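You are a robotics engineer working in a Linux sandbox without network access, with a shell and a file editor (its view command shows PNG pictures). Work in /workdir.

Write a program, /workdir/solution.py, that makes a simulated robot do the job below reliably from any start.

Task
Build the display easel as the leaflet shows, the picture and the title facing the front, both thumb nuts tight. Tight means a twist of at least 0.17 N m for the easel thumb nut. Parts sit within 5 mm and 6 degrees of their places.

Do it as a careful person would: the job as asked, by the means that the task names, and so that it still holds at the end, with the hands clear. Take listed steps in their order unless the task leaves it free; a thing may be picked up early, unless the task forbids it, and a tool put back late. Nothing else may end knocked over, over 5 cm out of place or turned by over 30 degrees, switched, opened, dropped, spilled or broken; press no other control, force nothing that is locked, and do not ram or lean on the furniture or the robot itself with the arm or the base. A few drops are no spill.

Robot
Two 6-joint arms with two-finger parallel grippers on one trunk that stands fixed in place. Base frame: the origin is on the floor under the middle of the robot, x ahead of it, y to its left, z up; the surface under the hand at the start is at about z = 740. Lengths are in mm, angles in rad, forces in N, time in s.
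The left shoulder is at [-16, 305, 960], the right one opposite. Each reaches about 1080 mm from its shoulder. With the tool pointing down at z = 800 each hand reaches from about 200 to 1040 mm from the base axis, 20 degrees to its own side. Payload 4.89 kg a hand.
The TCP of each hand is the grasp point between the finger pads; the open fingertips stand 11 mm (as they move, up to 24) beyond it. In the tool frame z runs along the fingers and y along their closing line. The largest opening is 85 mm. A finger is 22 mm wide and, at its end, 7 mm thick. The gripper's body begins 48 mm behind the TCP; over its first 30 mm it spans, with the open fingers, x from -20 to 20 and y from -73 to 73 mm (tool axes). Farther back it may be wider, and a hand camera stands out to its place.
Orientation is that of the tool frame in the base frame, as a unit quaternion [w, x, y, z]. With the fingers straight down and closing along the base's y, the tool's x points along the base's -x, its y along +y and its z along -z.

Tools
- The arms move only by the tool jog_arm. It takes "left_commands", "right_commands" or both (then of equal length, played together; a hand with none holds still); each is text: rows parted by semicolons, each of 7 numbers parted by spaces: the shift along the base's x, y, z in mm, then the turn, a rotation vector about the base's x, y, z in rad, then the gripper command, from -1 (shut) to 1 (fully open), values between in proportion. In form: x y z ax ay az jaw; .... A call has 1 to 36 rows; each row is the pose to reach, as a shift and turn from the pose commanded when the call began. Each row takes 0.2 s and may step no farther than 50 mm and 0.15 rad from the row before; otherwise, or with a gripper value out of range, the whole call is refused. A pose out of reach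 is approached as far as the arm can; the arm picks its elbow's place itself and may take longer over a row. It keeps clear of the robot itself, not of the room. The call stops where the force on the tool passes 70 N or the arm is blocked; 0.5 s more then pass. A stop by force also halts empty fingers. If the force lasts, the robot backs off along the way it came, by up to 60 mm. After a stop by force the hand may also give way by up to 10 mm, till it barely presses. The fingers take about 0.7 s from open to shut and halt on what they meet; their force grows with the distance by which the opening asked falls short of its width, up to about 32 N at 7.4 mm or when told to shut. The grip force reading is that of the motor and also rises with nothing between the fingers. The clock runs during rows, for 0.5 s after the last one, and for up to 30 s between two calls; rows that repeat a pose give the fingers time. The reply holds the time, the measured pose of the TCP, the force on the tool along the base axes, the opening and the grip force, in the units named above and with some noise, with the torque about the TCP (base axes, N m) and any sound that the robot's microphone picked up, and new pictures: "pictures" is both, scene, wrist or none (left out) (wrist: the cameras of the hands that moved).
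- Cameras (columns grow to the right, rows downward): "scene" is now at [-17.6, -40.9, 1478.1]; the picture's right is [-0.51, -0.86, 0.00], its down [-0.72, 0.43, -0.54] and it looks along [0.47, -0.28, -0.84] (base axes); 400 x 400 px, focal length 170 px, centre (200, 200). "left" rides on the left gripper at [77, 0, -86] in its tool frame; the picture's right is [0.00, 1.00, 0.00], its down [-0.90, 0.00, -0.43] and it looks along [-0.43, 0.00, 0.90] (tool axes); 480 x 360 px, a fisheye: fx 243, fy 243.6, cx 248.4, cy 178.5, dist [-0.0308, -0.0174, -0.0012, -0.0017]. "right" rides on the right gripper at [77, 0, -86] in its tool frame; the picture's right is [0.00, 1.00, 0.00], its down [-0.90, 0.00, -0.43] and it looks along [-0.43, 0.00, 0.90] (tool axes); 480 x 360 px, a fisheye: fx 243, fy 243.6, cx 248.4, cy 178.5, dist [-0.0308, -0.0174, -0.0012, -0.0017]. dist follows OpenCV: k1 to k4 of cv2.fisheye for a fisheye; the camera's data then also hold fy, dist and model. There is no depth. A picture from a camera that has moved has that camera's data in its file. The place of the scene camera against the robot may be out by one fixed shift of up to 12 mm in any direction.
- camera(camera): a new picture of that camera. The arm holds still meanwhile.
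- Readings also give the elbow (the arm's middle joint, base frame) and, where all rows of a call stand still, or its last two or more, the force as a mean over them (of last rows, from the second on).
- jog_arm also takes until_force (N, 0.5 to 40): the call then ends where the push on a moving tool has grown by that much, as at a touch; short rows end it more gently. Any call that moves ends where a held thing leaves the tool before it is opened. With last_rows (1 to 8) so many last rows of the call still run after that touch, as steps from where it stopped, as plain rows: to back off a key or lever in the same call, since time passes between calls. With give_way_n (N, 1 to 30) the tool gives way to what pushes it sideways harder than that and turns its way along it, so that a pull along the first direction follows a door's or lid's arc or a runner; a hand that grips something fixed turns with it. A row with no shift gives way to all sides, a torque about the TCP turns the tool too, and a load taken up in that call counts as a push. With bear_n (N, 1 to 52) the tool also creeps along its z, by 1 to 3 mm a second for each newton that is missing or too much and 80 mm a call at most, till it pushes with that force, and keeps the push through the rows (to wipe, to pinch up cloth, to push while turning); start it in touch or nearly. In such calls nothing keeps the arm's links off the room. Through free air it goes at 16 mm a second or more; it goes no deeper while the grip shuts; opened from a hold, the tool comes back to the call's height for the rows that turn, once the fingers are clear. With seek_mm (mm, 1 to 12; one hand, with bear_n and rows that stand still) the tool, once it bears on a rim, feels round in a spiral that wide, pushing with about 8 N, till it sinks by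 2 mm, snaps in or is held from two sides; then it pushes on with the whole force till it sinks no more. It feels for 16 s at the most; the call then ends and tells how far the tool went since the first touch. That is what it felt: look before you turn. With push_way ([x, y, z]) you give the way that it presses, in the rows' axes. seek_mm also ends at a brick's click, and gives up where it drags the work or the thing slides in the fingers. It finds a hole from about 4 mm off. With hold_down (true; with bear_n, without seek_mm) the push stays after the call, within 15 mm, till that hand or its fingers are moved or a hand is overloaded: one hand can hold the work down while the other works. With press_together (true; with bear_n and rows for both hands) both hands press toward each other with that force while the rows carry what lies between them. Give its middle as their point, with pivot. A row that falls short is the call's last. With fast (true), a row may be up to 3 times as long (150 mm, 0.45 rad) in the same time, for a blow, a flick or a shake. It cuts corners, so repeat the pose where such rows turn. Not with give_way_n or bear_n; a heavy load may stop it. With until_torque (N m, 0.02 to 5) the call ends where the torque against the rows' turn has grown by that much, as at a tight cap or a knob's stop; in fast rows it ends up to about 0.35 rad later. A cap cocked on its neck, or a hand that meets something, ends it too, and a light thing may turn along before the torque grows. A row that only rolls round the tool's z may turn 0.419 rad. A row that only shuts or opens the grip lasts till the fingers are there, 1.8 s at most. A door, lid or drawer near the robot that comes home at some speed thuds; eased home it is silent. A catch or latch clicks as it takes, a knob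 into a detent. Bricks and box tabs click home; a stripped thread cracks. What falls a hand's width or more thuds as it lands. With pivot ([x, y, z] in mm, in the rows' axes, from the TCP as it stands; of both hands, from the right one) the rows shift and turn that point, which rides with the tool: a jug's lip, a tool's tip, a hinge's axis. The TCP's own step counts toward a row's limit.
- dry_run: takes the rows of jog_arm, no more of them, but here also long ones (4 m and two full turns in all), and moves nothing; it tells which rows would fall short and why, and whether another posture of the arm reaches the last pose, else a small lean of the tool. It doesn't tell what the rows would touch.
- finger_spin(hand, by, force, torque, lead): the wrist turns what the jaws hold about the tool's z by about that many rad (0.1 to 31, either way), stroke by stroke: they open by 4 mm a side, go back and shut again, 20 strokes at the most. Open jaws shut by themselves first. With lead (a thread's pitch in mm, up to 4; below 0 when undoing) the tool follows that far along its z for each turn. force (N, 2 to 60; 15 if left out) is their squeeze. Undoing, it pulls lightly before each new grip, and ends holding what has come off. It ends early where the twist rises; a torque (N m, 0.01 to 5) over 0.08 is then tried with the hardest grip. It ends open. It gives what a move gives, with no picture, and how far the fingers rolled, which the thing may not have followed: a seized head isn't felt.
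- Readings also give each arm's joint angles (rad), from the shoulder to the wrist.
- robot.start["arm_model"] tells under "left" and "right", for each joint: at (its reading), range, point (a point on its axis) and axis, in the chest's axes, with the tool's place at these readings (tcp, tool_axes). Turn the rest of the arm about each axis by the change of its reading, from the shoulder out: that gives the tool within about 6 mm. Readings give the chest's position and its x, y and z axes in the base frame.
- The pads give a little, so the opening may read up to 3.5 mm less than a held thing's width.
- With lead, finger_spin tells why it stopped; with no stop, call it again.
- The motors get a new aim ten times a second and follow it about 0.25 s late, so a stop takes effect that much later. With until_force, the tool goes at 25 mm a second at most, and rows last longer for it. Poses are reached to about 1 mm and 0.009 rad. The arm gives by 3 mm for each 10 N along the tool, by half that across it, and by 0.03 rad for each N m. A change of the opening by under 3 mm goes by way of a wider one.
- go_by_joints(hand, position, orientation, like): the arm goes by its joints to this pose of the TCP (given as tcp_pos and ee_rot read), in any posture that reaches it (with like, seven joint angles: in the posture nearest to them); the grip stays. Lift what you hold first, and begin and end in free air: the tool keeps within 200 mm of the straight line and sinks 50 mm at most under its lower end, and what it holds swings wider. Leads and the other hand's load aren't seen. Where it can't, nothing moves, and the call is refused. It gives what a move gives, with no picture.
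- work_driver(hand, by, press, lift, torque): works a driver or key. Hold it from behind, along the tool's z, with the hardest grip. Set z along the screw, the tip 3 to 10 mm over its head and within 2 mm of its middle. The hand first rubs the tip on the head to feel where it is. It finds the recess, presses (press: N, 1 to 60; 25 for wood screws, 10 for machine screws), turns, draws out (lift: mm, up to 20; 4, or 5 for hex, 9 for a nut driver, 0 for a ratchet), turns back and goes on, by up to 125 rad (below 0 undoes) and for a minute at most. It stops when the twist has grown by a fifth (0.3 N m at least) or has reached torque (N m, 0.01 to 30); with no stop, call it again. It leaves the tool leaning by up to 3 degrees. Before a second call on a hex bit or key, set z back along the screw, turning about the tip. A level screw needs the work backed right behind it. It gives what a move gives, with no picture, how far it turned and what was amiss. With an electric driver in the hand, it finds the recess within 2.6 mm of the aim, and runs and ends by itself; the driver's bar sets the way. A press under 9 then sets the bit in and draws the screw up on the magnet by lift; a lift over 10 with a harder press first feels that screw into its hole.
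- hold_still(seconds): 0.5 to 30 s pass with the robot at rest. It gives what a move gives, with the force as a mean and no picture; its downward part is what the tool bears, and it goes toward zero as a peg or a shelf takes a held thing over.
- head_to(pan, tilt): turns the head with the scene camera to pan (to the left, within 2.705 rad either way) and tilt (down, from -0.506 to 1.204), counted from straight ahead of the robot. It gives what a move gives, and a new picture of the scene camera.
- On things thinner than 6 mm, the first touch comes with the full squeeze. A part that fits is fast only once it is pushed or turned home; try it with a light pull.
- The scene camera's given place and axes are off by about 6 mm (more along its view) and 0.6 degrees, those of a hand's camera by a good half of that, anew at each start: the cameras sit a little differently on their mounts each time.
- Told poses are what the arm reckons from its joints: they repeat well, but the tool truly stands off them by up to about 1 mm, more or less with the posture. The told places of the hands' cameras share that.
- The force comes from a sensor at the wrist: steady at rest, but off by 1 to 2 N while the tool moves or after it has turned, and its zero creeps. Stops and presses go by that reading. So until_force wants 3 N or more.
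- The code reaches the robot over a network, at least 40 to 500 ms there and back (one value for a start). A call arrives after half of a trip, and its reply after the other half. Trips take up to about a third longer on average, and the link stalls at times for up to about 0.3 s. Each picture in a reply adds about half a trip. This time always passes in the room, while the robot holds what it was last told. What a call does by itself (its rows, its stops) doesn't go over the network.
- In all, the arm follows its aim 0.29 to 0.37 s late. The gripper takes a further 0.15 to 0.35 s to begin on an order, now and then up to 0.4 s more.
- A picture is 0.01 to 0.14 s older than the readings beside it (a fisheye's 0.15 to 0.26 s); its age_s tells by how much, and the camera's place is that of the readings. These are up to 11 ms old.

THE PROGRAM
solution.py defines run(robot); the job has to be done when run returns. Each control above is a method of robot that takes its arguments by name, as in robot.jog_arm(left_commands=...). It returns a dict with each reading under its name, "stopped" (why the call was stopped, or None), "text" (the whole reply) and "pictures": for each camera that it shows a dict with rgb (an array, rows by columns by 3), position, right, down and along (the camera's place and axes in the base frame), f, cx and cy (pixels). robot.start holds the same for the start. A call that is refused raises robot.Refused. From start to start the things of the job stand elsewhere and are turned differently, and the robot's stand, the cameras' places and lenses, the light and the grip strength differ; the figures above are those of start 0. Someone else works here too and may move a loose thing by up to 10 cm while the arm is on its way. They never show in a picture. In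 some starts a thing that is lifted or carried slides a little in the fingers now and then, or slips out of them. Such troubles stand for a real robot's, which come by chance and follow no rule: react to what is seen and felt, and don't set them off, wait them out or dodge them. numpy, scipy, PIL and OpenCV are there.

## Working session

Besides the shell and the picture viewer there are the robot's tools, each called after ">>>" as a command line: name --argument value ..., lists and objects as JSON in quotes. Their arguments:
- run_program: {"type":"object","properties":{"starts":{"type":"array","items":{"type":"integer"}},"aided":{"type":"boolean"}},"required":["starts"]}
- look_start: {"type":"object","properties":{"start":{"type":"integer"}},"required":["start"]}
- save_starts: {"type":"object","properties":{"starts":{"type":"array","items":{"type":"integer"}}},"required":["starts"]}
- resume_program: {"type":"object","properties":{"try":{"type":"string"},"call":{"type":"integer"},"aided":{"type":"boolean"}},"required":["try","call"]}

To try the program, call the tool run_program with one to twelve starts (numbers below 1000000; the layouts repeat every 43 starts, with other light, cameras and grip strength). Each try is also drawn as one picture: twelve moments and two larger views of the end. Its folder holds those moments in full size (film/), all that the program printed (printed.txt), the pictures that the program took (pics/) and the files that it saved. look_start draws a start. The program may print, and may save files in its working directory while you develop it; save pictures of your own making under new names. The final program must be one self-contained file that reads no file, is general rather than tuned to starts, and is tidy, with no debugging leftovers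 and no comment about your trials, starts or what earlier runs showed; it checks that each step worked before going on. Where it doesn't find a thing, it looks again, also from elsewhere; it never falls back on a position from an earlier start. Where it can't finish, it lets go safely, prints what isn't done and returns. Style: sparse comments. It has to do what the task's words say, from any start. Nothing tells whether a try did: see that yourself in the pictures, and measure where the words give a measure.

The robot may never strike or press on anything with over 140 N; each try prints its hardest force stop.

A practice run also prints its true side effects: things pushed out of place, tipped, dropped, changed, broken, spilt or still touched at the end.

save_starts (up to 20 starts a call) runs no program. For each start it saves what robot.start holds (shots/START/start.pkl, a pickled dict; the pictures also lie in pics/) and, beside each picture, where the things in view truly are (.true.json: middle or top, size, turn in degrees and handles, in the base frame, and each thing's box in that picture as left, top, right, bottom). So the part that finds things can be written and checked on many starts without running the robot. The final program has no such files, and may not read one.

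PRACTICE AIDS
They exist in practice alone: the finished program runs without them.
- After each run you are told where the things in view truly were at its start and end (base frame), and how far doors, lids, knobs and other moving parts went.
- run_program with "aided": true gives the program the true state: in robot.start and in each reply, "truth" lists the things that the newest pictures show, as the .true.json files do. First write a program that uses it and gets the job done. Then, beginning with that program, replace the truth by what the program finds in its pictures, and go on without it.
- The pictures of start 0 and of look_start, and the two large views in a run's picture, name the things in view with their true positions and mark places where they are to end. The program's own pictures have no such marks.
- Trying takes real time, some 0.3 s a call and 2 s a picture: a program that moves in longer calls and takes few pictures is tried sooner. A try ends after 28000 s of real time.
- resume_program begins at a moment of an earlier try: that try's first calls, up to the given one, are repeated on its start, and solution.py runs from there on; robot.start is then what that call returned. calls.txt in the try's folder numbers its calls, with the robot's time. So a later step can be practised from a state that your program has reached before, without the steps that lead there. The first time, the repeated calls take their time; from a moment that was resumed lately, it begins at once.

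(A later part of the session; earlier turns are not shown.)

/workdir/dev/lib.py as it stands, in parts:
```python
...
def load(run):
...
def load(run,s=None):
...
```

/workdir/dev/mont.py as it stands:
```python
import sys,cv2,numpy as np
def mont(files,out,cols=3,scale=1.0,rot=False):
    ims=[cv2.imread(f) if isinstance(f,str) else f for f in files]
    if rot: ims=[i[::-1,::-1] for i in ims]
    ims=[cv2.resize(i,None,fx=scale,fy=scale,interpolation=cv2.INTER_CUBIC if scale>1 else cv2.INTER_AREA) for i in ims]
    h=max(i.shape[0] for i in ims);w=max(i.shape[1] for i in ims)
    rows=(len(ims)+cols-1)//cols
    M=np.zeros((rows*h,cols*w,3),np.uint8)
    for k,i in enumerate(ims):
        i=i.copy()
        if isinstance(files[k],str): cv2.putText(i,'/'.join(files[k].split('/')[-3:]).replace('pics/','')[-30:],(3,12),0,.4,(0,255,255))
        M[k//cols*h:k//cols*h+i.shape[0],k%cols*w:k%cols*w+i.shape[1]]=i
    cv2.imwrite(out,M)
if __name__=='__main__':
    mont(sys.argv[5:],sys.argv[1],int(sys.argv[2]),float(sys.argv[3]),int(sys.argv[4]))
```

>>> run_program --starts '[3,8,12,16,27,38]' --aided true

```text
start 3: the program ran to its end; ended at 4503 s after 2411 calls; force stops 0; side effects: none; picture: runs/020_start3/film.png
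truly, at the start (base frame, mm): weighted easel plinth middle [647.0, -428.0, 755.0], turned 102.0 degrees; easel post middle [604.0, -235.0, 748.0], turned -89.0 degrees; tusk peg middle [459.0, -318.0, 745.0], turned -48.0 degrees; thick washer middle [515.0, -149.0, 743.0], turned 13.0 degrees; easel post middle [589.0, -195.0, 748.0], turned -90.0 degrees; tusk peg middle [402.0, -433.0, 745.0], turned 131.0 degrees; thick washer middle [533.0, -330.0, 743.0], turned -73.0 degrees; wide picture ledge middle [560.0, -604.0, 748.0], turned 4.0 degrees; display picture middle [649.0, -139.0, 796.0], turned 7.0 degrees; clamp bar middle [591.0, -677.0, 748.0], turned 3.0 degrees; head rail middle [561.0, -750.0, 746.0], turned 8.0 degrees; sloped title block middle [537.0, -411.0, 750.0], turned -81.0 degrees; easel thumb nut middle [475.0, -431.0, 747.0], turned 54.0 degrees; easel thumb nut middle [504.0, -515.0, 747.0], turned 120.0 degrees; grooved picture block middle [649.0, -139.0, 749.0], turned 7.0 degrees
truly, at the end (base frame, mm): weighted easel plinth middle [648.0, -428.0, 755.0], turned -99.0 degrees; easel post middle [644.0, -517.0, 864.0], turned -100.0 degrees; tusk peg middle [641.0, -516.0, 797.0], turned -100.0 degrees; thick washer middle [671.0, -343.0, 970.0], turned -46.0 degrees; easel post middle [671.0, -342.0, 864.0], turned -99.0 degrees; tusk peg middle [667.0, -342.0, 797.0], turned -99.0 degrees; thick washer middle [644.0, -516.0, 970.0], turned -76.0 degrees; wide picture ledge middle [657.0, -429.0, 810.0], turned -98.0 degrees; display picture middle [657.0, -430.0, 862.0], turned -98.0 degrees; clamp bar middle [657.0, -430.0, 914.0], turned -99.0 degrees; head rail middle [658.0, -429.0, 961.0], turned -99.0 degrees; sloped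 title block middle [537.0, -411.0, 750.0], turned -81.0 degrees; easel thumb nut middle [475.0, -431.0, 747.0], turned 54.0 degrees; easel thumb nut middle [644.0, -517.0, 980.0], turned 82.0 degrees
left peg: the peg slipped out of the fingers
right thumb nut: the right thumb nut does not get tight
right thumb nut: the right thumb nut does not get tight
right thumb nut: the right thumb nut does not get tight
right thumb nut: the right thumb nut does not get tight
right thumb nut: the right thumb nut does not get tight
right thumb nut: the right thumb nut does not get tight
right thumb nut: the right thumb nut does not get tight
right thumb nut: the right thumb nut does not get tight
right thumb nut: the right thumb nut does not get tight
right thumb nut: the right thumb nut does not get tight
right thumb nut: the right thumb nut does not get tight
right thumb nut: the right thumb nut does not get tight
Stopped: the right thumb nut could not be put in its place. Not done: right thumb nut, left thumb nut, top of the frame, title block.

start 8: the program ran to its end; ended at 5112 s after 2379 calls; force stops 0; side effects: none; picture: runs/020_start8/film.png
truly, at the start (base frame, mm): weighted easel plinth middle [689.0, 149.0, 755.0], turned -37.0 degrees; easel post middle [511.0, 238.0, 748.0], turned -42.0 degrees; tusk peg middle [524.0, 73.0, 745.0], turned -38.0 degrees; thick washer middle [655.0, -43.0, 743.0], turned -81.0 degrees; easel post middle [491.0, 272.0, 748.0], turned -45.0 degrees; tusk peg middle [411.0, 90.0, 745.0], turned -126.0 degrees; thick washer middle [659.0, -156.0, 743.0], turned -90.0 degrees; wide picture ledge middle [769.0, -6.0, 748.0], turned 44.0 degrees; display picture middle [440.0, 352.0, 796.0], turned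 69.0 degrees; clamp bar middle [824.0, -41.0, 748.0], turned 40.0 degrees; head rail middle [883.0, -113.0, 746.0], turned 51.0 degrees; sloped title block middle [540.0, 150.0, 750.0], turned -65.0 degrees; easel thumb nut middle [555.0, -66.0, 747.0], turned 54.0 degrees; easel thumb nut middle [617.0, 34.0, 747.0], turned 3.0 degrees; easel leaflet middle [809.0, 304.0, 873.0], turned -47.0 degrees; grooved picture block middle [440.0, 352.0, 749.0], turned 69.0 degrees
truly, at the end (base frame, mm): weighted easel plinth middle [689.0, 149.0, 755.0], turned -38.0 degrees; easel post middle [765.0, 103.0, 864.0], turned -40.0 degrees; tusk peg middle [624.0, 209.0, 797.0], turned -38.0 degrees; thick washer middle [626.0, 211.0, 970.0], turned -46.0 degrees; easel post middle [626.0, 211.0, 864.0], turned -38.0 degrees; tusk peg middle [762.0, 100.0, 797.0], turned -42.0 degrees; thick washer middle [765.0, 102.0, 970.0], turned 6.0 degrees; wide picture ledge middle [696.0, 157.0, 810.0], turned 142.0 degrees; display picture middle [695.0, 157.0, 862.0], turned -38.0 degrees; clamp bar middle [695.0, 157.0, 914.0], turned -38.0 degrees; head rail middle [695.0, 157.0, 961.0], turned -39.0 degrees; sloped title block middle [540.0, 150.0, 750.0], turned -65.0 degrees; easel thumb nut middle [765.0, 103.0, 980.0], turned 101.0 degrees; easel thumb nut middle [617.0, 34.0, 747.0], turned 3.0 degrees
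right thumb nut: the right thumb nut does not get tight
right thumb nut: the right thumb nut does not get tight
right thumb nut: the right thumb nut does not get tight
right thumb nut: the right thumb nut does not get tight
right thumb nut: the right thumb nut does not get tight
right thumb nut: the right thumb nut does not get tight
right thumb nut: the right thumb nut does not get tight
right thumb nut: the right thumb nut does not get tight
right thumb nut: the right thumb nut does not get tight
right thumb nut: the right thumb nut does not get tight
right thumb nut: the right thumb nut does not get tight
right thumb nut: the right thumb nut does not get tight
Stopped: the right thumb nut could not be put in its place. Not done: right thumb nut, left thumb nut, top of the frame, title block.

start 12: the program ran to its end; ended at 4482 s after 2409 calls; force stops 0; side effects: none; picture: runs/020_start12/film.png
truly, at the start (base frame, mm): weighted easel plinth middle [552.0, -373.0, 755.0], turned -81.0 degrees; easel post middle [504.0, -194.0, 748.0], turned -84.0 degrees; tusk peg middle [393.0, -266.0, 745.0], turned -28.0 degrees; thick washer middle [318.0, -566.0, 743.0], turned -28.0 degrees; easel post middle [492.0, -139.0, 748.0], turned -95.0 degrees; tusk peg middle [311.0, -341.0, 745.0], turned -12.0 degrees; thick washer middle [305.0, -397.0, 743.0], turned -157.0 degrees; wide picture ledge middle [497.0, -538.0, 748.0], turned -2.0 degrees; display picture middle [488.0, -51.0, 796.0], turned -27.0 degrees; clamp bar middle [549.0, -633.0, 748.0], turned 7.0 degrees; head rail middle [425.0, -710.0, 746.0], turned 8.0 degrees; sloped title block middle [411.0, -341.0, 750.0], turned -118.0 degrees; easel thumb nut middle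 [340.0, -448.0, 747.0], turned -81.0 degrees; easel thumb nut middle [387.0, -432.0, 747.0], turned 96.0 degrees; grooved picture block middle [488.0, -51.0, 749.0], turned -27.0 degrees; easel leaflet middle [747.0, -330.0, 873.0], turned -91.0 degrees
truly, at the end (base frame, mm): weighted easel plinth middle [552.0, -373.0, 755.0], turned -81.0 degrees; easel post middle [576.0, -458.0, 864.0], turned -83.0 degrees; tusk peg middle [545.0, -285.0, 797.0], turned -82.0 degrees; thick washer middle [575.0, -458.0, 970.0], turned 38.0 degrees; easel post middle [548.0, -284.0, 864.0], turned -81.0 degrees; tusk peg middle [571.0, -459.0, 797.0], turned -82.0 degrees; thick washer middle [549.0, -284.0, 970.0], turned -90.0 degrees; wide picture ledge middle [561.0, -371.0, 810.0], turned 99.0 degrees; display picture middle [561.0, -371.0, 862.0], turned -81.0 degrees; clamp bar middle [562.0, -371.0, 914.0], turned -81.0 degrees; head rail middle [562.0, -371.0, 961.0], turned -82.0 degrees; sloped title block middle [411.0, -341.0, 750.0], turned -118.0 degrees; easel thumb nut middle [340.0, -448.0, 747.0], turned -81.0 degrees; easel thumb nut middle [576.0, -458.0, 980.0], turned 51.0 degrees
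right thumb nut: the right thumb nut does not get tight
right thumb nut: the right thumb nut does not get tight
right thumb nut: the right thumb nut does not get tight
right thumb nut: the right thumb nut does not get tight
right thumb nut: the right thumb nut does not get tight
right thumb nut: the right thumb nut does not get tight
right thumb nut: the right thumb nut does not get tight
right thumb nut: the right thumb nut does not get tight
right thumb nut: the right thumb nut does not get tight
right thumb nut: the right thumb nut does not get tight
right thumb nut: the right thumb nut does not get tight
right thumb nut: the right thumb nut does not get tight
Stopped: the right thumb nut could not be put in its place. Not done: right thumb nut, left thumb nut, top of the frame, title block.

start 16: the program ran to its end; ended at 5662 s after 2563 calls; force stops 1, the hardest at 70 N; side effects: none; picture: runs/020_start16/film.png
truly, at the start (base frame, mm): weighted easel plinth middle [439.0, -293.0, 755.0], turned -90.0 degrees; easel post middle [439.0, -95.0, 748.0], turned -90.0 degrees; tusk peg middle [329.0, -313.0, 745.0], turned 138.0 degrees; thick washer middle [240.0, -236.0, 743.0], turned 36.0 degrees; easel post middle [422.0, -39.0, 748.0], turned -92.0 degrees; tusk peg middle [241.0, -324.0, 745.0], turned 124.0 degrees; thick washer middle [342.0, -532.0, 743.0], turned -53.0 degrees; wide picture ledge middle [440.0, -450.0, 748.0], turned 0.0 degrees; display picture middle [427.0, 37.0, 796.0], turned -18.0 degrees; clamp bar middle [542.0, -519.0, 748.0], turned 8.0 degrees; head rail middle [484.0, -597.0, 746.0], turned -3.0 degrees; sloped title block middle [349.0, -231.0, 750.0], turned -102.0 degrees; easel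 thumb nut middle [300.0, -373.0, 747.0], turned 61.0 degrees; easel thumb nut middle [347.0, -380.0, 747.0], turned 92.0 degrees; easel leaflet middle [680.0, -235.0, 873.0], turned -92.0 degrees; grooved picture block middle [427.0, 37.0, 749.0], turned -18.0 degrees
truly, at the end (base frame, mm): weighted easel plinth middle [488.0, -243.0, 755.0], turned -110.0 degrees; easel post middle [467.0, -329.0, 864.0], turned -112.0 degrees; tusk peg middle [464.0, -327.0, 797.0], turned -111.0 degrees; thick washer middle [532.0, -165.0, 970.0], turned 14.0 degrees; easel post middle [530.0, -164.0, 865.0], turned -110.0 degrees; tusk peg middle [526.0, -163.0, 797.0], turned -111.0 degrees; thick washer middle [466.0, -329.0, 970.0], turned -15.0 degrees; wide picture ledge middle [498.0, -246.0, 810.0], turned 69.0 degrees; display picture middle [499.0, -245.0, 862.0], turned -111.0 degrees; clamp bar middle [499.0, -246.0, 914.0], turned 68.0 degrees; head rail middle [500.0, -248.0, 961.0], turned 68.0 degrees; sloped title block middle [349.0, -231.0, 750.0], turned -102.0 degrees; easel thumb nut middle [300.0, -373.0, 747.0], turned 61.0 degrees; easel thumb nut middle [467.0, -329.0, 980.0], turned 28.0 degrees
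plinth: stopped in row 1 (left hand): the force on the tool passed its limit at 70 N (the readings are from after the stop); the commanded pose is now the measured one
plinth: the fingers missed the plinth
left post: the left post does not go home
right thumb nut: the right thumb nut does not get tight
right thumb nut: the right thumb nut does not get tight
right thumb nut: the right thumb nut does not get tight
right thumb nut: the right thumb nut does not get tight
right thumb nut: the right thumb nut does not get tight
right thumb nut: the right thumb nut does not get tight
right thumb nut: the right thumb nut does not get tight
right thumb nut: the right thumb nut does not get tight
right thumb nut: the right thumb nut does not get tight
right thumb nut: the right thumb nut does not get tight
right thumb nut: the right thumb nut does not get tight
right thumb nut: the right thumb nut does not get tight
Stopped: the right thumb nut could not be put in its place. Not done: right thumb nut, left thumb nut, top of the frame, title block.

start 27: the program ran to its end; ended at 5797 s after 2500 calls; force stops 0; side effects: none; picture: runs/020_start27/film.png
truly, at the start (base frame, mm): weighted easel plinth middle [677.0, 163.0, 755.0], turned -53.0 degrees; easel post middle [519.0, 243.0, 748.0], turned -45.0 degrees; tusk peg middle [419.0, 128.0, 745.0], turned -154.0 degrees; thick washer middle [548.0, 138.0, 743.0], turned -66.0 degrees; easel post middle [485.0, 285.0, 748.0], turned -41.0 degrees; tusk peg middle [513.0, 16.0, 745.0], turned 150.0 degrees; thick washer middle [529.0, -38.0, 743.0], turned 122.0 degrees; wide picture ledge middle [749.0, -20.0, 748.0], turned -134.0 degrees; display picture middle [377.0, 284.0, 796.0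], turned 61.0 degrees; clamp bar middle [895.0, 30.0, 748.0], turned 44.0 degrees; head rail middle [896.0, -59.0, 746.0], turned 55.0 degrees; sloped title block middle [588.0, 83.0, 750.0], turned -64.0 degrees; easel thumb nut middle [595.0, -87.0, 747.0], turned -32.0 degrees; easel thumb nut middle [598.0, -19.0, 747.0], turned 85.0 degrees; easel leaflet middle [806.0, 312.0, 873.0], turned -48.0 degrees; grooved picture block middle [377.0, 284.0, 749.0], turned 61.0 degrees
truly, at the end (base frame, mm): weighted easel plinth middle [677.0, 163.0, 755.0], turned -53.0 degrees; easel post middle [633.0, 240.0, 864.0], turned -53.0 degrees; tusk peg middle [630.0, 238.0, 797.0], turned -54.0 degrees; thick washer middle [738.0, 98.0, 970.0], turned -15.0 degrees; easel post middle [738.0, 98.0, 864.0], turned -55.0 degrees; tusk peg middle [735.0, 96.0, 797.0], turned -55.0 degrees; thick washer middle [634.0, 240.0, 970.0], turned 178.0 degrees; wide picture ledge middle [686.0, 168.0, 810.0], turned -54.0 degrees; display picture middle [686.0, 168.0, 862.0], turned -53.0 degrees; clamp bar middle [685.0, 169.0, 914.0], turned -54.0 degrees; head rail middle [686.0, 169.0, 961.0], turned -54.0 degrees; sloped title block middle [588.0, 83.0, 750.0], turned -64.0 degrees; easel thumb nut middle [595.0, -87.0, 747.0], turned -32.0 degrees; easel thumb nut middle [738.0, 98.0, 980.0], turned 77.0 degrees
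right thumb nut: the right thumb nut does not get tight
right thumb nut: the right thumb nut does not get tight
right thumb nut: the right thumb nut does not get tight
right thumb nut: the right thumb nut does not get tight
right thumb nut: the right thumb nut does not get tight
right thumb nut: the right thumb nut does not get tight
right thumb nut: the right thumb nut does not get tight
right thumb nut: the right thumb nut does not get tight
right thumb nut: the right thumb nut does not get tight
right thumb nut: the right thumb nut does not get tight
right thumb nut: the right thumb nut does not get tight
right thumb nut: the right thumb nut does not get tight
Stopped: the right thumb nut could not be put in its place. Not done: right thumb nut, left thumb nut, top of the frame, title block.

start 38: the program ran to its end; ended at 4365 s after 2386 calls; force stops 0; side effects: none; picture: runs/020_start38/film.png
truly, at the start (base frame, mm): weighted easel plinth middle [506.0, -287.0, 755.0], turned -87.0 degrees; easel post middle [491.0, -137.0, 748.0], turned -89.0 degrees; tusk peg middle [338.0, -200.0, 745.0], turned -34.0 degrees; thick washer middle [514.0, -452.0, 743.0], turned 108.0 degrees; easel post middle [500.0, -86.0, 748.0], turned -86.0 degrees; tusk peg middle [331.0, -398.0, 745.0], turned 178.0 degrees; thick washer middle [308.0, -82.0, 743.0], turned 145.0 degrees; wide picture ledge middle [505.0, -521.0, 748.0], turned 0.0 degrees; display picture middle [419.0, 7.0, 796.0], turned 4.0 degrees; clamp bar middle [356.0, -585.0, 748.0], turned 177.0 degrees; head rail middle [439.0, -659.0, 746.0], turned -13.0 degrees; sloped title block middle [397.0, -232.0, 750.0], turned -89.0 degrees; easel thumb nut middle [352.0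, -294.0, 747.0], turned -161.0 degrees; easel thumb nut middle [408.0, -352.0, 747.0], turned 20.0 degrees; grooved picture block middle [419.0, 7.0, 749.0], turned 4.0 degrees; easel leaflet middle [744.0, -315.0, 873.0], turned -90.0 degrees
truly, at the end (base frame, mm): weighted easel plinth middle [532.0, -287.0, 755.0], turned -88.0 degrees; easel post middle [538.0, -198.0, 864.0], turned -88.0 degrees; tusk peg middle [535.0, -198.0, 797.0], turned -88.0 degrees; thick washer middle [540.0, -198.0, 970.0], turned 175.0 degrees; easel post middle [545.0, -374.0, 864.0], turned -90.0 degrees; tusk peg middle [541.0, -374.0, 797.0], turned -92.0 degrees; thick washer middle [545.0, -374.0, 970.0], turned 114.0 degrees; wide picture ledge middle [542.0, -286.0, 810.0], turned -88.0 degrees; display picture middle [542.0, -286.0, 862.0], turned -88.0 degrees; clamp bar middle [542.0, -287.0, 914.0], turned 92.0 degrees; head rail middle [541.0, -286.0, 961.0], turned -88.0 degrees; sloped title block middle [397.0, -232.0, 750.0], turned -89.0 degrees; easel thumb nut middle [545.0, -374.0, 980.0], turned 140.0 degrees; easel thumb nut middle [408.0, -352.0, 747.0], turned 20.0 degrees
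right thumb nut: the right thumb nut does not get tight
right thumb nut: the right thumb nut does not get tight
right thumb nut: the right thumb nut does not get tight
right thumb nut: the right thumb nut does not get tight
right thumb nut: the right thumb nut does not get tight
right thumb nut: the right thumb nut does not get tight
right thumb nut: the right thumb nut does not get tight
right thumb nut: the right thumb nut does not get tight
right thumb nut: the right thumb nut does not get tight
right thumb nut: the right thumb nut does not get tight
right thumb nut: the right thumb nut does not get tight
right thumb nut: the right thumb nut does not get tight
Stopped: the right thumb nut could not be put in its place. Not done: right thumb nut, left thumb nut, top of the frame, title block.
```

```bash
cd /workdir; head -1 runs/020_start3/log.txt; grep -n '== 10' runs/020_start12/log.txt; awk '/^== 10/{f=1} f' runs/020_start12/log.txt | head -32 | cut -c1-420
```

```text
cwd /workdir/runs/020_start3
125:== 10 right thumb nut call 211 t 596.4
== 10 right thumb nut call 211 t 596.4
confirm #212 thumb nut [ 0.2  0.6 -0. ] 0.99 42 q 0.93/26 true[0.2 0.9 0.2] y6 t0
 shut #216 r [ 386.5 -431.7  765.7] w 24.8 F [-0.1  0.5  0.2] M [-0.03, -0.01, 0.01]
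 plinth [-0.1  0.2  0. ] -0.14 0.94 106 true[0.9 0.2 1.6] y-0 t0
 guide [ 0.4 -0.1] 0.91 23 true[0.3 0.4 1.6] y-60 t0
 plinth [0.1 0.2 0. ] -0.22 0.93 221 true[0.8 0.2 1.6] y-0 t0
 guide [ 0.3 -0. ] 0.86 43 true[0.3 0.5 1.6] y-60 t0
 dab [0. 0.] miss [ 0.4 -0.5] stop 0.7 0.7 [0.2 0.1 6.9] True true[1.5 0.3 7.6] y6 t0
 plinth [-0.3 -0.8  0. ] -0.17 0.85 91 true[1.2 1.2 1.6] y-0 t0
 seen #226 [ 0.2  1.  -0. ] [-0.3  0.1 -0. ] max 0.1 0.97 90 true[0.9 1.3 1.4] y-62 t0
 plinth [-0.   0.8  0. ] -0.07 0.80 90 true[ 0.9 -0.4  1.6] y-0 t0
 spun #230 r [ 575.6 -457.1  999.2] w 36.0 F [ 0.1 -2.6 -1.6] M [0.45, -0.14, -0.05] fingers rolled: 12.008 strokes: 5
 spun #234 r [ 575.2 -457.3  998.9] w 36.8 F [ 0.  -2.2 -1.8] M [0.34, -0.1, -0.04] fingers rolled: 12.008 strokes: 5
 spun #238 r [ 576.4 -458.1  998.6] w 38.0 F [-0.3 -2.2 -1.9] M [0.39, -0.18, -0.01] fingers rolled: 12.008 strokes: 5
 spun #242 r [ 575.3 -457.4  999.5] w 37.2 F [0.1 0.3 0.1] M [-0.08, -0.03, 0.01] fingers rolled: 0.681 strokes: 2 stopped: the twist at the wrist rose to the torque asked for
 twist 0.010
 twist 0.027
 twist 0.060
 spun #272 r [ 574.4 -457.1 1000.2] w 36.4 F [ 0.2 -0.2 -0.4] M [-0.04, 0.04, -0.01] fingers rolled: 0.0 strokes: 2 stopped: the twist at the wrist rose to the torque asked for
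 twist 0.090
 twist 0.040
 twist -0.013
 spun #302 r [ 574.6 -457.   999.7] w 35.2 F [-0.1 -0.  -0.2] M [0.0, -0.03, 0.0] fingers rolled: 0.017 strokes: 2 stopped: the twist at the wrist rose to the torque asked for
 twist 0.080
 twist -0.007
 twist 0.093
TROUBLE the right thumb nut does not get tight #333
 plinth [-0.   0.8  0. ] -0.30 0.84 112 true[ 0.9 -0.4  1.6] y-0 t0
 spun #339 r [ 576.6 -457.7  995.4] w 36.4 F [-0.1 -1.5 -1.6] M [0.22, -0.13, -0.02] fingers rolled: 0.017 strokes: 2 stopped: the twist at the wrist rose to the torque asked for
 twist 0.070
 twist 0.023
 twist 0.040
```

```bash
cd /workdir/dev; cat calls.py; python3 calls.py 020 12 '[242,243,244,245,246,247,248,249,250,251,252,253,254,255,256]' | cut -c1-330; cat ../runs/020_start12/printed.txt | head -3; ls ../runs/020_start12
```

```text
from lib import *
L,V,S,H=load(int(sys.argv[1]),int(sys.argv[2]))
for k in eval(sys.argv[3]):
    n,kw,r=L[k-1];h='left' if 'left_commands' in kw or kw.get('hand')=='left' else 'right'
    rows=kw.get(h+'_commands','').split(';')
    print(k,n[:4],h[0],len(rows),np.array(rows[-1].split(),float).round(1),{a:b for a,b in kw.items() if 'comm' not in a and a!='pictures'},r[h+'_tcp_pos'],r[h+'_ft_force'],r[h+'_grip_width'],(r['stopped'] or '')[:70])
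242 fing r 1 [] {'hand': 'right', 'by': 12, 'force': 20, 'lead': np.float64(1.0), 'torque': 0.22} [575.3, -457.4, 999.5] [-0.2, 0.5, 0.2] 37.2 the twist at the wrist rose to the torque asked for
243 jog_ r 3 [ 0.   0.   0.  -0.  -0.  -0.  -0.1] {} [575.3, -457.4, 999.5] [-0.2, 0.6, 0.0] 37.2 
244 jog_ r 5 [-0.8  0.1  0.  -0.   0.  -0.1 -0.1] {} [574.3, -456.7, 999.8] [-0.1, 0.1, -0.1] 37.2 
245 jog_ r 3 [ 0.  0.  0.  0.  0.  0. -1.] {} [574.4, -457.0, 999.9] [0.4, -1.3, -0.2] 24.0 
246 jog_ r 36 [ 0.   0.   0.  -0.  -0.  -0.5 -1. ] {'until_torque': 0.24000000000000002} [574.3, -457.1, 999.9] [-0.3, 0.3, 0.2] 24.0 stopped in row 5 (right hand): the torque grew by the amount asked; th
247 jog_ r 1 [ 0.  0.  0.  0.  0. -0. -1.] {} [574.3, -457.2, 999.9] [-0.2, 0.0, 0.5] 24.0 
248 jog_ r 1 [ 0.  0.  0.  0.  0. -0. -1.] {} [574.3, -457.2, 999.9] [-0.1, 0.3, 0.2] 24.0 
249 jog_ r 1 [ 0.  0.  0.  0.  0. -0. -1.] {} [574.3, -457.2, 999.9] [0.0, 0.3, 0.2] 24.0 
250 jog_ r 3 [ 0.   0.   0.   0.   0.  -0.  -0.1] {} [574.3, -457.1, 999.9] [-0.1, 0.1, 0.1] 38.0 
251 jog_ r 1 [ 0.   0.   0.   0.   0.  -0.  -0.1] {} [574.3, -457.1, 999.9] [0.3, 0.3, 0.1] 38.0 
252 jog_ r 1 [ 0.   0.   0.   0.   0.  -0.  -0.1] {} [574.3, -457.1, 999.9] [0.4, -0.3, 0.1] 38.0 
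253 jog_ r 1 [ 0.   0.   0.   0.   0.  -0.  -0.1] {} [574.3, -457.1, 999.9] [0.2, -0.3, 0.3] 38.0 
254 jog_ r 3 [ 0.  0.  0.  0.  0. -0. -1.] {} [574.3, -457.1, 999.9] [0.3, -0.4, 0.4] 24.0 
255 jog_ r 36 [ 0.   0.   0.   0.  -0.  -0.5 -1. ] {'until_torque': 0.24000000000000002} [574.3, -457.1, 999.9] [-0.5, 0.5, 0.7] 24.0 stopped in row 3 (right hand): the torque grew by the amount asked; th
256 jog_ r 1 [ 0.  0.  0.  0.  0.  0. -1.] {} [574.3, -457.1, 999.9] [-0.8, 0.2, 0.2] 24.0 
right thumb nut: the right thumb nut does not get tight
right thumb nut: the right thumb nut does not get tight
right thumb nut: the right thumb nut does not get tight
calls.txt
film
film.png
log.pkl
log.txt
pics
printed.txt
solution.py
```

```bash
cd /workdir/dev; cat > tw.py <<'E'
from lib import *
L,V,S,H=load(int(sys.argv[1]),int(sys.argv[2]))
for k in range(int(sys.argv[3]),int(sys.argv[4])):
    n,kw,r=L[k-1];h='left' if 'left_commands' in kw or kw.get('hand')=='left' else 'right'
    rows=kw.get(h+'_commands','').split(';')
    w,x,y,z=r[h+'_ee_rot']
    print(k,n[:4],len(rows),rows[-1].split()[-2:],'j6',r[h+'_joint angles'][-1],'M',r[h+'_moment'][2],'w',r[h+'_grip_width'],r[h+'_grasp_force'],'t',r['time_s'],(r['stopped'] or '')[:200 if k==int(sys.argv[3])+1 else 20])
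E
python3 tw.py 20 12 245 292; grep -n -B3 -A3 twist ../runs/019_start12/log.txt | cut -c1-200 | head -20; grep -n -A12 "def try_twist" ../runs/019_start12/solution.py
```

```text
245 jog_ 3 ['0.0000', '-1.0000'] j6 -0.494 M 0.0 w 24.0 31.6 t 814.4 
246 jog_ 36 ['-0.5400', '-1.0000'] j6 -0.456 M 0.01 w 24.0 32.3 t 815.9 stopped in row 5 (right hand): the torque grew by the amount asked; the commanded pose is now the measured one
247 jog_ 1 ['-0.0000', '-1.0000'] j6 -0.456 M 0.01 w 24.0 31.8 t 816.8 
248 jog_ 1 ['-0.0000', '-1.0000'] j6 -0.456 M 0.01 w 24.0 31.6 t 817.8 
249 jog_ 1 ['-0.0000', '-1.0000'] j6 -0.456 M 0.02 w 24.0 31.7 t 818.7 
250 jog_ 3 ['-0.0000', '-0.1059'] j6 -0.456 M 0.01 w 38.0 0.0 t 820.5 
251 jog_ 1 ['-0.0000', '-0.1059'] j6 -0.456 M 0.0 w 38.0 0.0 t 821.4 
252 jog_ 1 ['-0.0000', '-0.1059'] j6 -0.456 M 0.01 w 38.0 0.0 t 822.3 
253 jog_ 1 ['-0.0000', '-0.1059'] j6 -0.456 M 0.0 w 38.0 0.1 t 823.3 
254 jog_ 3 ['-0.0000', '-1.0000'] j6 -0.456 M 0.0 w 24.0 31.5 t 825.0 
255 jog_ 36 ['-0.5400', '-1.0000'] j6 -0.447 M 0.02 w 24.0 31.7 t 826.2 stopped in row 3 (ri
256 jog_ 1 ['0.0000', '-1.0000'] j6 -0.449 M 0.03 w 24.0 31.8 t 827.1 
257 jog_ 1 ['0.0000', '-1.0000'] j6 -0.449 M 0.03 w 24.0 32.0 t 828.1 
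258 jog_ 1 ['0.0000', '-1.0000'] j6 -0.449 M 0.03 w 24.0 31.6 t 829.0 
259 jog_ 3 ['0.0000', '-0.1059'] j6 -0.449 M 0.0 w 38.0 0.1 t 830.7 
260 jog_ 1 ['0.0000', '-0.1059'] j6 -0.449 M 0.01 w 38.0 0.1 t 831.7 
261 jog_ 1 ['0.0000', '-0.1059'] j6 -0.449 M 0.0 w 38.0 0.1 t 832.6 
262 jog_ 1 ['0.0000', '-0.1059'] j6 -0.449 M 0.0 w 38.0 0.1 t 833.5 
263 jog_ 3 ['0.0000', '-1.0000'] j6 -0.449 M 0.01 w 24.0 31.6 t 835.3 
264 jog_ 36 ['-0.5400', '-1.0000'] j6 -0.438 M 0.04 w 24.0 31.4 t 836.5 stopped in row 3 (ri
265 jog_ 1 ['-0.0000', '-1.0000'] j6 -0.44 M 0.05 w 24.0 32.1 t 837.4 
266 jog_ 1 ['-0.0000', '-1.0000'] j6 -0.44 M 0.06 w 24.0 32.0 t 838.3 
267 jog_ 1 ['-0.0000', '-1.0000'] j6 -0.44 M 0.05 w 24.0 32.4 t 839.3 
268 jog_ 3 ['-0.0000', '-0.1059'] j6 -0.44 M 0.0 w 38.0 0.1 t 841.0 
269 jog_ 1 ['-0.0000', '-0.1059'] j6 -0.44 M 0.0 w 38.0 0.0 t 842.0 
270 jog_ 1 ['-0.0000', '-0.1059'] j6 -0.44 M -0.01 w 38.0 0.1 t 842.9 
271 jog_ 1 ['-0.0000', '-0.1059'] j6 -0.44 M -0.01 w 38.0 0.1 t 843.8 
272 fing 1 [] j6 -0.394 M -0.01 w 36.4 0.1 t 856.1 the twist at the wri
273 jog_ 3 ['-0.0000', '-0.1059'] j6 -0.394 M 0.0 w 38.4 0.1 t 858.1 
274 jog_ 5 ['0.0998', '-0.1059'] j6 -0.492 M 0.01 w 38.4 0.0 t 859.8 
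275 jog_ 3 ['0.0000', '-1.0000'] j6 -0.49 M -0.03 w 23.6 31.5 t 861.7 
276 jog_ 36 ['-0.5400', '-1.0000'] j6 -0.37 M 0.1 w 23.2 31.5 t 864.6 stopped in row 10 (r
277 jog_ 1 ['0.0000', '-1.0000'] j6 -0.372 M 0.1 w 23.2 31.8 t 865.6 
278 jog_ 1 ['0.0000', '-1.0000'] j6 -0.37 M 0.1 w 23.2 31.9 t 866.5 
279 jog_ 1 ['0.0000', '-1.0000'] j6 -0.37 M 0.09 w 23.2 32.1 t 867.4 
280 jog_ 3 ['0.0000', '-0.1059'] j6 -0.37 M 0.0 w 38.4 0.1 t 869.2 
281 jog_ 1 ['0.0000', '-0.1059'] j6 -0.37 M 0.01 w 38.4 0.0 t 870.1 
282 jog_ 1 ['0.0000', '-0.1059'] j6 -0.37 M 0.0 w 38.4 0.0 t 871.1 
283 jog_ 1 ['0.0000', '-0.1059'] j6 -0.37 M 0.01 w 38.4 0.0 t 872.0 
284 jog_ 3 ['0.0000', '-1.0000'] j6 -0.372 M 0.01 w 23.2 31.5 t 874.0 
285 jog_ 36 ['-0.5400', '-1.0000'] j6 -0.36 M 0.01 w 23.2 31.6 t 875.2 stopped in row 3 (ri
286 jog_ 1 ['0.0000', '-1.0000'] j6 -0.361 M 0.02 w 23.2 31.9 t 876.1 
287 jog_ 1 ['0.0000', '-1.0000'] j6 -0.361 M 0.03 w 23.2 31.9 t 877.0 
288 jog_ 1 ['0.0000', '-1.0000'] j6 -0.361 M 0.02 w 23.2 31.6 t 878.0 
289 jog_ 3 ['0.0000', '-0.1059'] j6 -0.361 M -0.01 w 38.4 0.0 t 879.9 
290 jog_ 1 ['0.0000', '-0.1059'] j6 -0.361 M -0.01 w 38.4 0.1 t 880.9 
291 jog_ 1 ['0.0000', '-0.1059'] j6 -0.361 M -0.02 w 38.4 0.0 t 881.8 
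1613:def try_twist(arm):
1614-    """Grips the nut, turns it on till it resists, and returns the twist that it bore."""
1615-    def moment():
1616-        return np.mean([arm.jog([arm.aim])[arm.name + "_moment"][2] for _ in range(3)])
1617-
1618-    arm.set_opening(0)
1619-    arm.jog(arm.aim @ turned(np.arange(1, 37)[:, None] * 0.015 * Z), until_torque=TIGHT + 0.04)
1620-    loaded = moment()
1621-    arm.set_opening(38)
1622-    return loaded - moment()
1623-
1624-
1625-def tighten(cell, step, arm):
```

```bash
cd /workdir; grep -l until_torque runs/*/solution.py | head; du -sh runs; df -h /workdir | tail -1
```

```text
runs/009_start17/solution.py
runs/010_start24/solution.py
runs/011_start24/solution.py
runs/012_start24/solution.py
runs/013_start24/solution.py
runs/014_start24/solution.py
runs/015_start24/solution.py
runs/016_start24/solution.py
runs/017_start24/solution.py
runs/018_start3/solution.py
2.1G	runs
/dev/vda        252G  3.5G   78G   5% /
```

```bash
cd /workdir; for s in 3 8 12 16 27 38; do echo "--- $s"; awk '/^== 10/{exit} 1' runs/020_start$s/log.txt | grep -E "TROUBLE|SLID|SLIP|STOP|fallen|turn_over|rearrange|missed|usable|stock" | cut -c1-220; grep -c " dab" runs/020_start$s/log.txt; grep '== 10' runs/020_start$s/log.txt; done
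```

```text
--- 3
stock (15, 'MISS', [], 'FALSE', [])
stock (15, 'MISS', [], 'FALSE', [])
rearrange plinth right carry [0.  0.  0.9] [ -0.  -0. 160.]
rearrange post right carry [  0.  -25.    0.9] [  0.  -0. -20.]
 STOP #86 r [ 465.4 -385.9  802.2] w 0.0 F [ 0.8 -1.3 -0.6] M [0.14, 0.13, -0.02] stopped in row 10 (right hand): the held thing left the tool; the commanded pose is now the measured one
TROUBLE the peg slipped out of the fingers #87
fallen peg [ 416.6 -427.   744.8] [-0.  0.  1.] 0.66 true[ 0.9 -0.7  0.2] y0 t0
stock (15, 'MISS', [], 'FALSE', [])
fallen peg [ 416.4 -426.7  744.6] [-0.  0.  1.] 0.67 true[ 0.6 -0.5  0.4] y0 t0
stock (15, 'MISS', [], 'FALSE', [])
 inhand #107 SLID [ 1.6  0.  -0.9] 3.5 s49 q 0.50 0.54 0.73 true[ 0.2  1.3 -0. ] y0 t2
 usable? 1.4 3.5 [ 9.5 14.2]
 usable? 1.4 3.6 [ 9.5 14.5]
 inhand #119 SLID [-1.4 -0.   2.1] 0.1 s36 q 0.59 0.61 0.69 true[-0.4 -0.6  1.3] y-0 t3
rearrange head rail right slide [-50.1  49.9   0.4] [0. 0. 0.]
15
== 10 right thumb nut call 214 t 624.1
--- 8
stock (15, 'MISS', [], 'FALSE', [])
stock (15, 'MISS', [], 'FALSE', [])
rearrange clamp bar right carry [-106.1   -0.     0.7] [-0.  0.  0.]
rearrange head rail right slide [-123.7  -17.7    0.5] [ 0. -0. -0.]
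 usable? 2.2 0.2 [40. 40.]
11
== 10 right thumb nut call 178 t 591.0
--- 12
stock (15, 'MISS', [], 'FALSE', [])
stock (15, 'MISS', [], 'FALSE', [])
rearrange post right carry [  0.  -25.    0.7] [-0.  0. -0.]
 inhand #42 SLID [-1.3 -0.1  2.4] -1.2 s120 q 0.71 0.76 0.83 true[ 1.  -1.4  2.2] y0 t0
rearrange peg right carry [ 0.  -0.   0.1] [-0.  0. 20.]
rearrange peg right carry [-0.  -0.   0.2] [ 0. -0. 20.]
rearrange clamp bar right carry [-0.  25.   1.2] [0. 0. 0.]
rearrange head rail right slide [-0.1 50.   0.9] [ 0. -0.  0.]
rearrange washer right carry [50.   0.1  0.2] [-0.  0.  0.]
12
== 10 right thumb nut call 211 t 596.4
--- 16
stock (15, 'MISS', [], 'FALSE', [])
stock (15, 'MISS', [], 'FALSE', [])
rearrange plinth left carry [74.9 50.1  0.6] [-0. -0. -0.]
TROUBLE stopped in row 1 (left hand): the force on the tool passed its limit at 70 N (the readings are from after the stop); the commanded pose is now the measured one #14
rearrange plinth left carry [49.9 50.1 -0.1] [  0.  -0. -20.]
 missed [-0.1  0.   0.2] 0.9000061156820375
TROUBLE the fingers missed the plinth #21
rearrange plinth left carry [49.9 50.1 -0.2] [  0.  -0. -20.]
rearrange post right carry [  0.  -25.   -0.1] [-0.  0.  0.]
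 inhand #66 SLID [-2.9  0.   3.6] 0.0 s119 q 0.62 0.69 0.79 true[-0.3 -4.7  1.6] y-0 t1
 usable? 4.5 0.1 [40. 40.]
 usable? 4.5 0.1 [40. 40.]
TROUBLE the left post does not go home #119
 inhand #140 SLID [-1.8 -0.   1. ] -0.0 s112 q 0.70 0.76 0.82 true[-0.1 -2.2  0.1] y-1 t0
 usable? 2.6 0.0 [40. 40.]
 usable? 2.7 0.1 [40. 40.]
rearrange clamp bar right carry [-25.   25.    0.2] [ 0. -0. -0.]
rearrange head rail right slide [-50.1  99.9   0.5] [ -0.  -0. -20.]
rearrange washer right carry [50.   0.1  0.1] [-0. -0.  0.]
41
== 10 right thumb nut call 369 t 1097.1
--- 27
stock (15, 'MISS', [], 'FALSE', [])
stock (15, 'MISS', [], 'FALSE', [])
 inhand #15 SLID [-1.6  0.   5.7] -0.0 s121 q 0.57 0.73 0.79 true[-0.1 -4.1  1.8] y-0 t0
 usable? 6.3 0.0 [40. 40.]
 usable? 6.4 0.1 [40. 40.]
 inhand #75 SLID [-1.7  0.   2.5] -1.2 s127 q 0.53 0.64 0.70 true[-0.3 -2.7  1.7] y-1 t0
 usable? 3.6 1.1 [40. 40.]
 usable? 3.6 1.2 [40. 40.]
rearrange peg right carry [0.  0.  0.1] [-0. -0. 40.]
rearrange ledge right carry [-17.7  17.7  -0.2] [-0.  0. -0.]
 inhand #184 SLID [ 0.1 -0.   6.5] -0.0 s252 q 0.33 0.83 0.83 true[ 0.2  0.2 -0.1] y-0 t0
 inhand #212 SLID [ 0.  -0.1  1.5] 0.0 s41 q 0.65 0.77 true[ 0.9 -0.3  1.3] y-0 t0
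rearrange clamp bar right carry [-176.8  -35.3    0.2] [0. 0. 0.]
rearrange head rail right slide [-123.8  -88.3    0.3] [ 0. -0. -0.]
 inhand #267 SLID [0.  0.  5.4] -0.0 s138 q 0.40 0.87 0.87 true[0.4 0.2 0.7] y0 t1
 usable? 6.0 0.1 [40. 40.]
 usable? 6.0 0.1 [40. 40.]
 inhand #294 SLID [ 0.  -0.   2.4] 0.0 s36 q 0.23 0.78 0.77 true[ 0.3 -0.4 -0.1] y67 t0
 usable? 2.4 0.1 [30.  31.9]
 usable? 2.3 0.1 [30.  31.8]
38
== 10 right thumb nut call 300 t 923.2
--- 38
stock (14, 'MISS', ['title block'], 'FALSE', [])
stock (15, 'MISS', [], 'FALSE', [])
rearrange plinth left carry [25.   0.   0.6] [-0. -0. -0.]
 inhand #46 SLID [-2.8 -0.1  3.2] -2.4 s119 q 0.53 0.62 0.68 true[ 0.3 -4.1  1.8] y0 t0
rearrange peg right carry [-0.   0.   0.1] [-0. -0. 40.]
rearrange head rail right slide [-25.   50.    0.9] [ 0. -0.  0.]
14
== 10 right thumb nut call 175 t 512.5
```

```bash
cd /workdir/dev; sed -n '4,24p' ../runs/020_start16/log.txt | cut -c1-200; python3 calls.py 20 16 'range(11,24)' | cut -c1-200; awk '/^== 1 /{f=1} /^== 2 /{exit} f' ../runs/020_start16/log.txt | cut -c1-170 | grep -v "^ dab \[.*-0.0\|xxx" | awk 'NR<16 || NR>22'
```

```text
== -2 plinth call 6 t 19.8
confirm #7 plinth [ 0.3  0.2 -0. ] 0.92 336 q 0.82/174 0.62/106 true[-0.3  0.5  0.6] y-0 t0
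rearrange plinth left carry [74.9 50.1  0.6] [-0. -0. -0.]
confirm #9 plinth [ 0.3 -0.1  0.7] 0.87 306 q 0.79/151 0.57/81 true[-0.4  0.2 -0.1] y0 t0
TROUBLE stopped in row 1 (left hand): the force on the tool passed its limit at 70 N (the readings are from after the stop); the commanded pose is now the measured one #14
confirm #15 plinth [-0.5  0.4  0. ] 0.96 348 q 0.81/178 0.62/110 true[ 0.1  0.7 -0.1] y0 t0
rearrange plinth left carry [49.9 50.1 -0.1] [  0.  -0. -20.]
confirm #16 plinth [ 0.5 -0.2  0. ] 0.92 307 q 0.81/157 0.59/88 true[-0.1  0.2 -0.1] y0 t0
 shut #19 l [ 453.4 -294.8  793.8] w 0.0 F [-3.2  2.4 19.7] M [0.18, 0.03, 0.04] stops so far: 1, the hardest at 70 N
 missed [-0.1  0.   0.2] 0.9000061156820375
TROUBLE the fingers missed the plinth #21
confirm #22 plinth [-0.4  0.1  0.1] 0.92 352 q 0.81/180 0.63/115 true[ 0.   0.6 -0.2] y0 t0
rearrange plinth left carry [49.9 50.1 -0.2] [  0.  -0. -20.]
confirm #23 plinth [ 0.3 -0.4 -0.2] 0.93 304 q 0.82/157 0.60/92 true[-0.3  0.3 -0.1] y0 t0
 shut #26 l [ 452.5 -293.3  780. ] w 81.3 F [-1.1  0.6  1.5] M [0.05, -0.4, 0.05] stops so far: 1, the hardest at 70 N
 down #30 l [ 501.7 -248.4  780. ] w 81.3 F [-1.9  0.6 -9.3] M [-0.21, -0.15, -0.1] stops so far: 1, the hardest at 70 N stopped in row 17 (left hand): touch
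confirm #33 plinth [-0.1 -0.   0.2] 0.94 340 q 0.84/185 0.65/118 true[ 0.1 -0.2 -0.2] y0 t0
== -1 small parts call 33 t 136.9
== 0 right post call 33 t 136.9
confirm #34 post [0.6 0.2 0.2] 1.00 169 q 0.81/101 0.70/59 true[-0.2  0.5 -0.4] y0 t90
 shut #37 l [437. -95. 767.] w 16.0 F [ 0.1 -0.2  0.1] M [0.0, -0.01, 0.0] stops so far: 1, the hardest at 70 N
11 jog_ l 10 [  0.   0. -29.  -0.   0.   0.   1.] {'until_force': 6} [453.3, -293.3, 780.0] [0.0, -0.5, 0.4] 85.1 
12 jog_ l 3 [ 0.  0.  0. -0.  0.  0. -1.] {} [453.5, -295.6, 793.7] [0.5, 0.0, -0.6] 0.0 stopped in row 1 (left hand): the force on the tool passed its limit a
13 jog_ l 3 [ 0.  0.  0. -0.  0. -0.  1.] {} [453.5, -295.7, 794.1] [-0.3, -0.6, -0.6] 85.1 
14 jog_ l 6 [-0.2  2.2 44.9 -0.  -0.  -0.   1. ] {} [453.1, -293.6, 838.5] [0.5, -0.2, -0.9] 85.1 
15 jog_ l 17 [ 2.4  0.1 40.9  0.   0.   1.6  1. ] {} [455.2, -293.3, 879.5] [1.5, -1.5, -2.8] 85.1 
16 jog_ l 17 [ -2.9   0.4 -44.9  -0.    0.   -1.6   1. ] {} [452.7, -293.0, 834.8] [-0.5, -1.0, -0.5] 85.1 
17 jog_ l 5 [  0.5  -0.2 -26.   -0.   -0.    0.    1. ] {} [452.9, -293.6, 808.6] [0.2, -0.8, -0.5] 85.1 
18 jog_ l 10 [  0.   0. -29.   0.   0.   0.   1.] {'until_force': 6} [452.9, -293.2, 780.0] [-0.4, 0.1, 0.3] 85.1 
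19 jog_ l 3 [ 0.  0.  0.  0.  0.  0. -1.] {} [453.4, -294.8, 793.8] [-4.0, 3.8, 25.6] 0.0 
20 jog_ l 3 [0. 0. 0. 0. 0. 0. 1.] {} [453.5, -294.9, 793.1] [-0.3, 0.8, 0.2] 85.1 
21 jog_ l 7 [ 0.  0. 59.  0.  0.  0.  1.] {} [453.0, -293.0, 839.1] [-0.4, 0.4, -0.1] 85.1 
22 jog_ l 17 [ 2.4  0.1 40.9  0.   0.   1.6  1. ] {} [455.2, -293.5, 879.5] [0.9, 0.5, -2.3] 85.1 
23 jog_ l 17 [ -2.8   0.  -44.8  -0.   -0.   -1.6   1. ] {} [453.0, -293.6, 834.7] [-0.3, 0.0, -0.1] 85.1 
== 1 left post call 46 t 179.0
rearrange post right carry [  0.  -25.   -0.1] [-0.  0.  0.]
confirm #49 post [-2.6  0.1  0.2] 0.98 161 q 0.88/107 0.70/53 true[-0.7  0.3 -0.1] y-0 t90
 shut #52 r [361.9 -37.8 765.4] w 16.0 F [-0.3  0.1  0.1] M [-0.03, -0.03, 0.01] stops so far: 1, the hardest at 70 N
 down #56 r [364.4 -63.1 765.5] w 16.0 F [-0.4 -0.4  0.3] M [0.04, -0.05, 0.01] stops so far: 1, the hardest at 70 N stopped in row 17 (right hand): touch
confirm #59 post [-0.8 -0.5  0.2] 1.00 168 q 0.87/111 0.74/63 true[-0.4  0.2  0.1] y-0 t90
 shut #63 r [415.8 -65.6 768.2] w 16.0 F [-0.1 -0.3  1. ] M [-0.02, -0.13, 0.0] stops so far: 1, the hardest at 70 N
 inhand #66 SLID [-2.9  0.   3.6] 0.0 s119 q 0.62 0.69 0.79 true[-0.3 -4.7  1.6] y-0 t1
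 plinth [-0.1 -0.5 -0. ] 0.17 0.89 116 true[ 0.3  0.2 -0.2] y-0 t0
 usable? 4.5 0.1 [40. 40.]
 plinth [-0.2 -0.9 -0.1] 0.07 0.87 264 true[ 0.4  0.6 -0.2] y0 t0
 usable? 4.5 0.1 [40. 40.]
 dab [0. 0.] miss [-0.4 -0.4] stop 22.5 21.0 [ 0.1  0.5 21. ] True true[-0.7 -4.6 23.1] y0 t1
 dab [0.  1.3] miss [-0.4  0.4] stop 21.2 19.8 [-0.5  3.1 19.8] True true[-0.4 -2.4 21.1] y0 t1
 dab [ 0.  -1.3] miss [0.3 0.1] stop 22.5 21.2 [-0.  -1.4 21.2] True true[ 0.6 -5.2 23.1] y0 t0
 dab [2.3 0. ] miss [-0.1 -0.3] stop 22.3 21.2 [ 2.8  0.1 21.2] True true[ 2.5 -4.5 23.1] y0 t1
 dab [-2.3 -0. ] miss [0.3 0.2] stop 22.4 21.3 [-2.5  0.1 21.3] True true[-2.  -4.  23.1] y0 t1
 dab [ 1.1 -2. ] miss [-0.2 -0.2] stop 22.4 21.3 [ 0.6 -2.1 21.3] True true[ 0.9 -6.2 23.1] y0 t1
 dab [-1.2  2. ] miss [0.3 0. ] stop 19.4 18.1 [-0.2  3.6 18.1] True true[-0.8 -1.5 20.1] y0 t1
 dab [0. 0.] miss [ 0.3 -0.2] stop 22.3 21.2 [ 0.3  0.1 21.2] True true[ 0.3 -4.3 23.1] y0 t1
TROUBLE the left post does not go home #119
site 0.91 518 true[ 0.2  0.4 -0.2] y0 t0
 down #128 r [416.7 -66.2 770.2] w 16.0 F [ 0.3  0.  -0.3] M [0.03, 0.13, -0.01] stops so far: 1, the hardest at 70 N
confirm #131 post [ 1.  -0.8  0.1] 1.00 156 q 0.87/104 0.74/65 true[0.3 0.1 0.2] y-0 t90
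 shut #137 r [419.8 -66.9 768.1] w 16.0 F [-0.4 -0.2  0.2] M [0.05, -0.02, -0.02] stops so far: 1, the hardest at 70 N
 inhand #140 SLID [-1.8 -0.   1. ] -0.0 s112 q 0.70 0.76 0.82 true[-0.1 -2.2  0.1] y-1 t0
 plinth [-0.3  0.1 -0. ] 0.16 0.89 155 true[ 0.5  0.2 -0.1] y0 t0
 usable? 2.6 0.0 [40. 40.]
 plinth [-0.2  0.1 -0.1] 0.21 0.88 344 true[ 0.3  0.3 -0.1] y0 t0
 usable? 2.7 0.1 [40. 40.]
 dab [0. 0.] miss [-0.4 -0.1] stop 22.5 22.0 [-0.3  0.1 22. ] True true[-0.4 -2.9 23.2] y0 t0
 dab [0.  1.3] miss [-0.3 -0.1] stop 19.7 19.2 [-0.8  2.6 19.2] True true[-0.2 -0.6 20.2] y0 t0
 dab [ 0.  -1.3] miss [ 0.3 -0.5] stop 22.6 22.1 [ 0.6 -1.  22.1] True true[ 0.2 -4.7 23.2] y0 t0
 dab [1.1 0.7] miss [-0.1 -0.2] stop 20.1 19.3 [ 0.6  1.9 19.3] True true[ 1.1 -1.2 20.2] y0 t0
 dab [-1.1 -0.7] miss [ 0.2 -0.4] stop 22.5 21.8 [-1.6 -0.7 21.8] True true[-1.  -4.1 23.2] y0 t1
 dab [ 1.1 -0.6] miss [-0.2  0.3] stop 22.6 21.9 [ 1.3 -0.4 21.9] True true[ 0.8 -3.4 23.2] y0 t0
 dab [-1.1  0.7] miss [-0.8 -0.7] stop 19.9 19.0 [-0.3  2.2 19. ] True true[-0.8 -1.9 20.2] y0 t1
 dab [0. 0.] miss [ 0.4 -0.2] stop 19.4 18.5 [-0.1  1.8 18.5] True true[ 0.2 -1.6 19.2] y0 t1
 dab [1.1 2. ] miss [-0.7 -0.3] stop 19.3 18.4 [-0.2  1.6 18.4] True true[ 0.2 -1.6 19.2] y0 t1
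 dab [-1.2 -2. ] miss [-0.6 -0.1] stop 22.5 21.5 [-1.2 -1.9 21.5] True true[-0.7 -5.1 23.2] y0 t1
 dab [2.3 0. ] miss [-0.1 -0.2] stop 22.3 21.0 [ 1.5 -0.4 21. ] True true[ 2.1 -4.  22.2] y0 t1
 dab [-2.3 -0. ] miss [-0.4  0.1] stop 22.5 20.9 [-3.3 -0.2 21. ] True true[-2.3 -3.5 23.2] y0 t1
 dab [ 1.1 -2. ] miss [-0.2 -0.5] stop 22.7 21.3 [ 1.8 -2.2 21.3] True true[ 0.6 -5.7 23.2] y0 t1
 dab [-1.2  2. ] miss [-0.4  0.2] stop 19.5 18.1 [-0.6  1.7 18.1] True true[-0.8 -1.9 19.2] y0 t1
 dab [0. 0.] miss [ 0.1 -0.5] stop -1.3 -2.5 [-0.1  1.3 -2.5] True true[-0.4 -2.9 -0.8] y0 t2
 plinth [-0.   0.2 -0.2] 0.32 0.76 393 true[ 0.2  0.2 -0. ] y0 t0
 seen #211 [-0.3  1.3 -1.3] [-0.3 -0.   0.4] max -1.3 0.89 318 true[-0.7  0.4 -1.8] y0 t0
```

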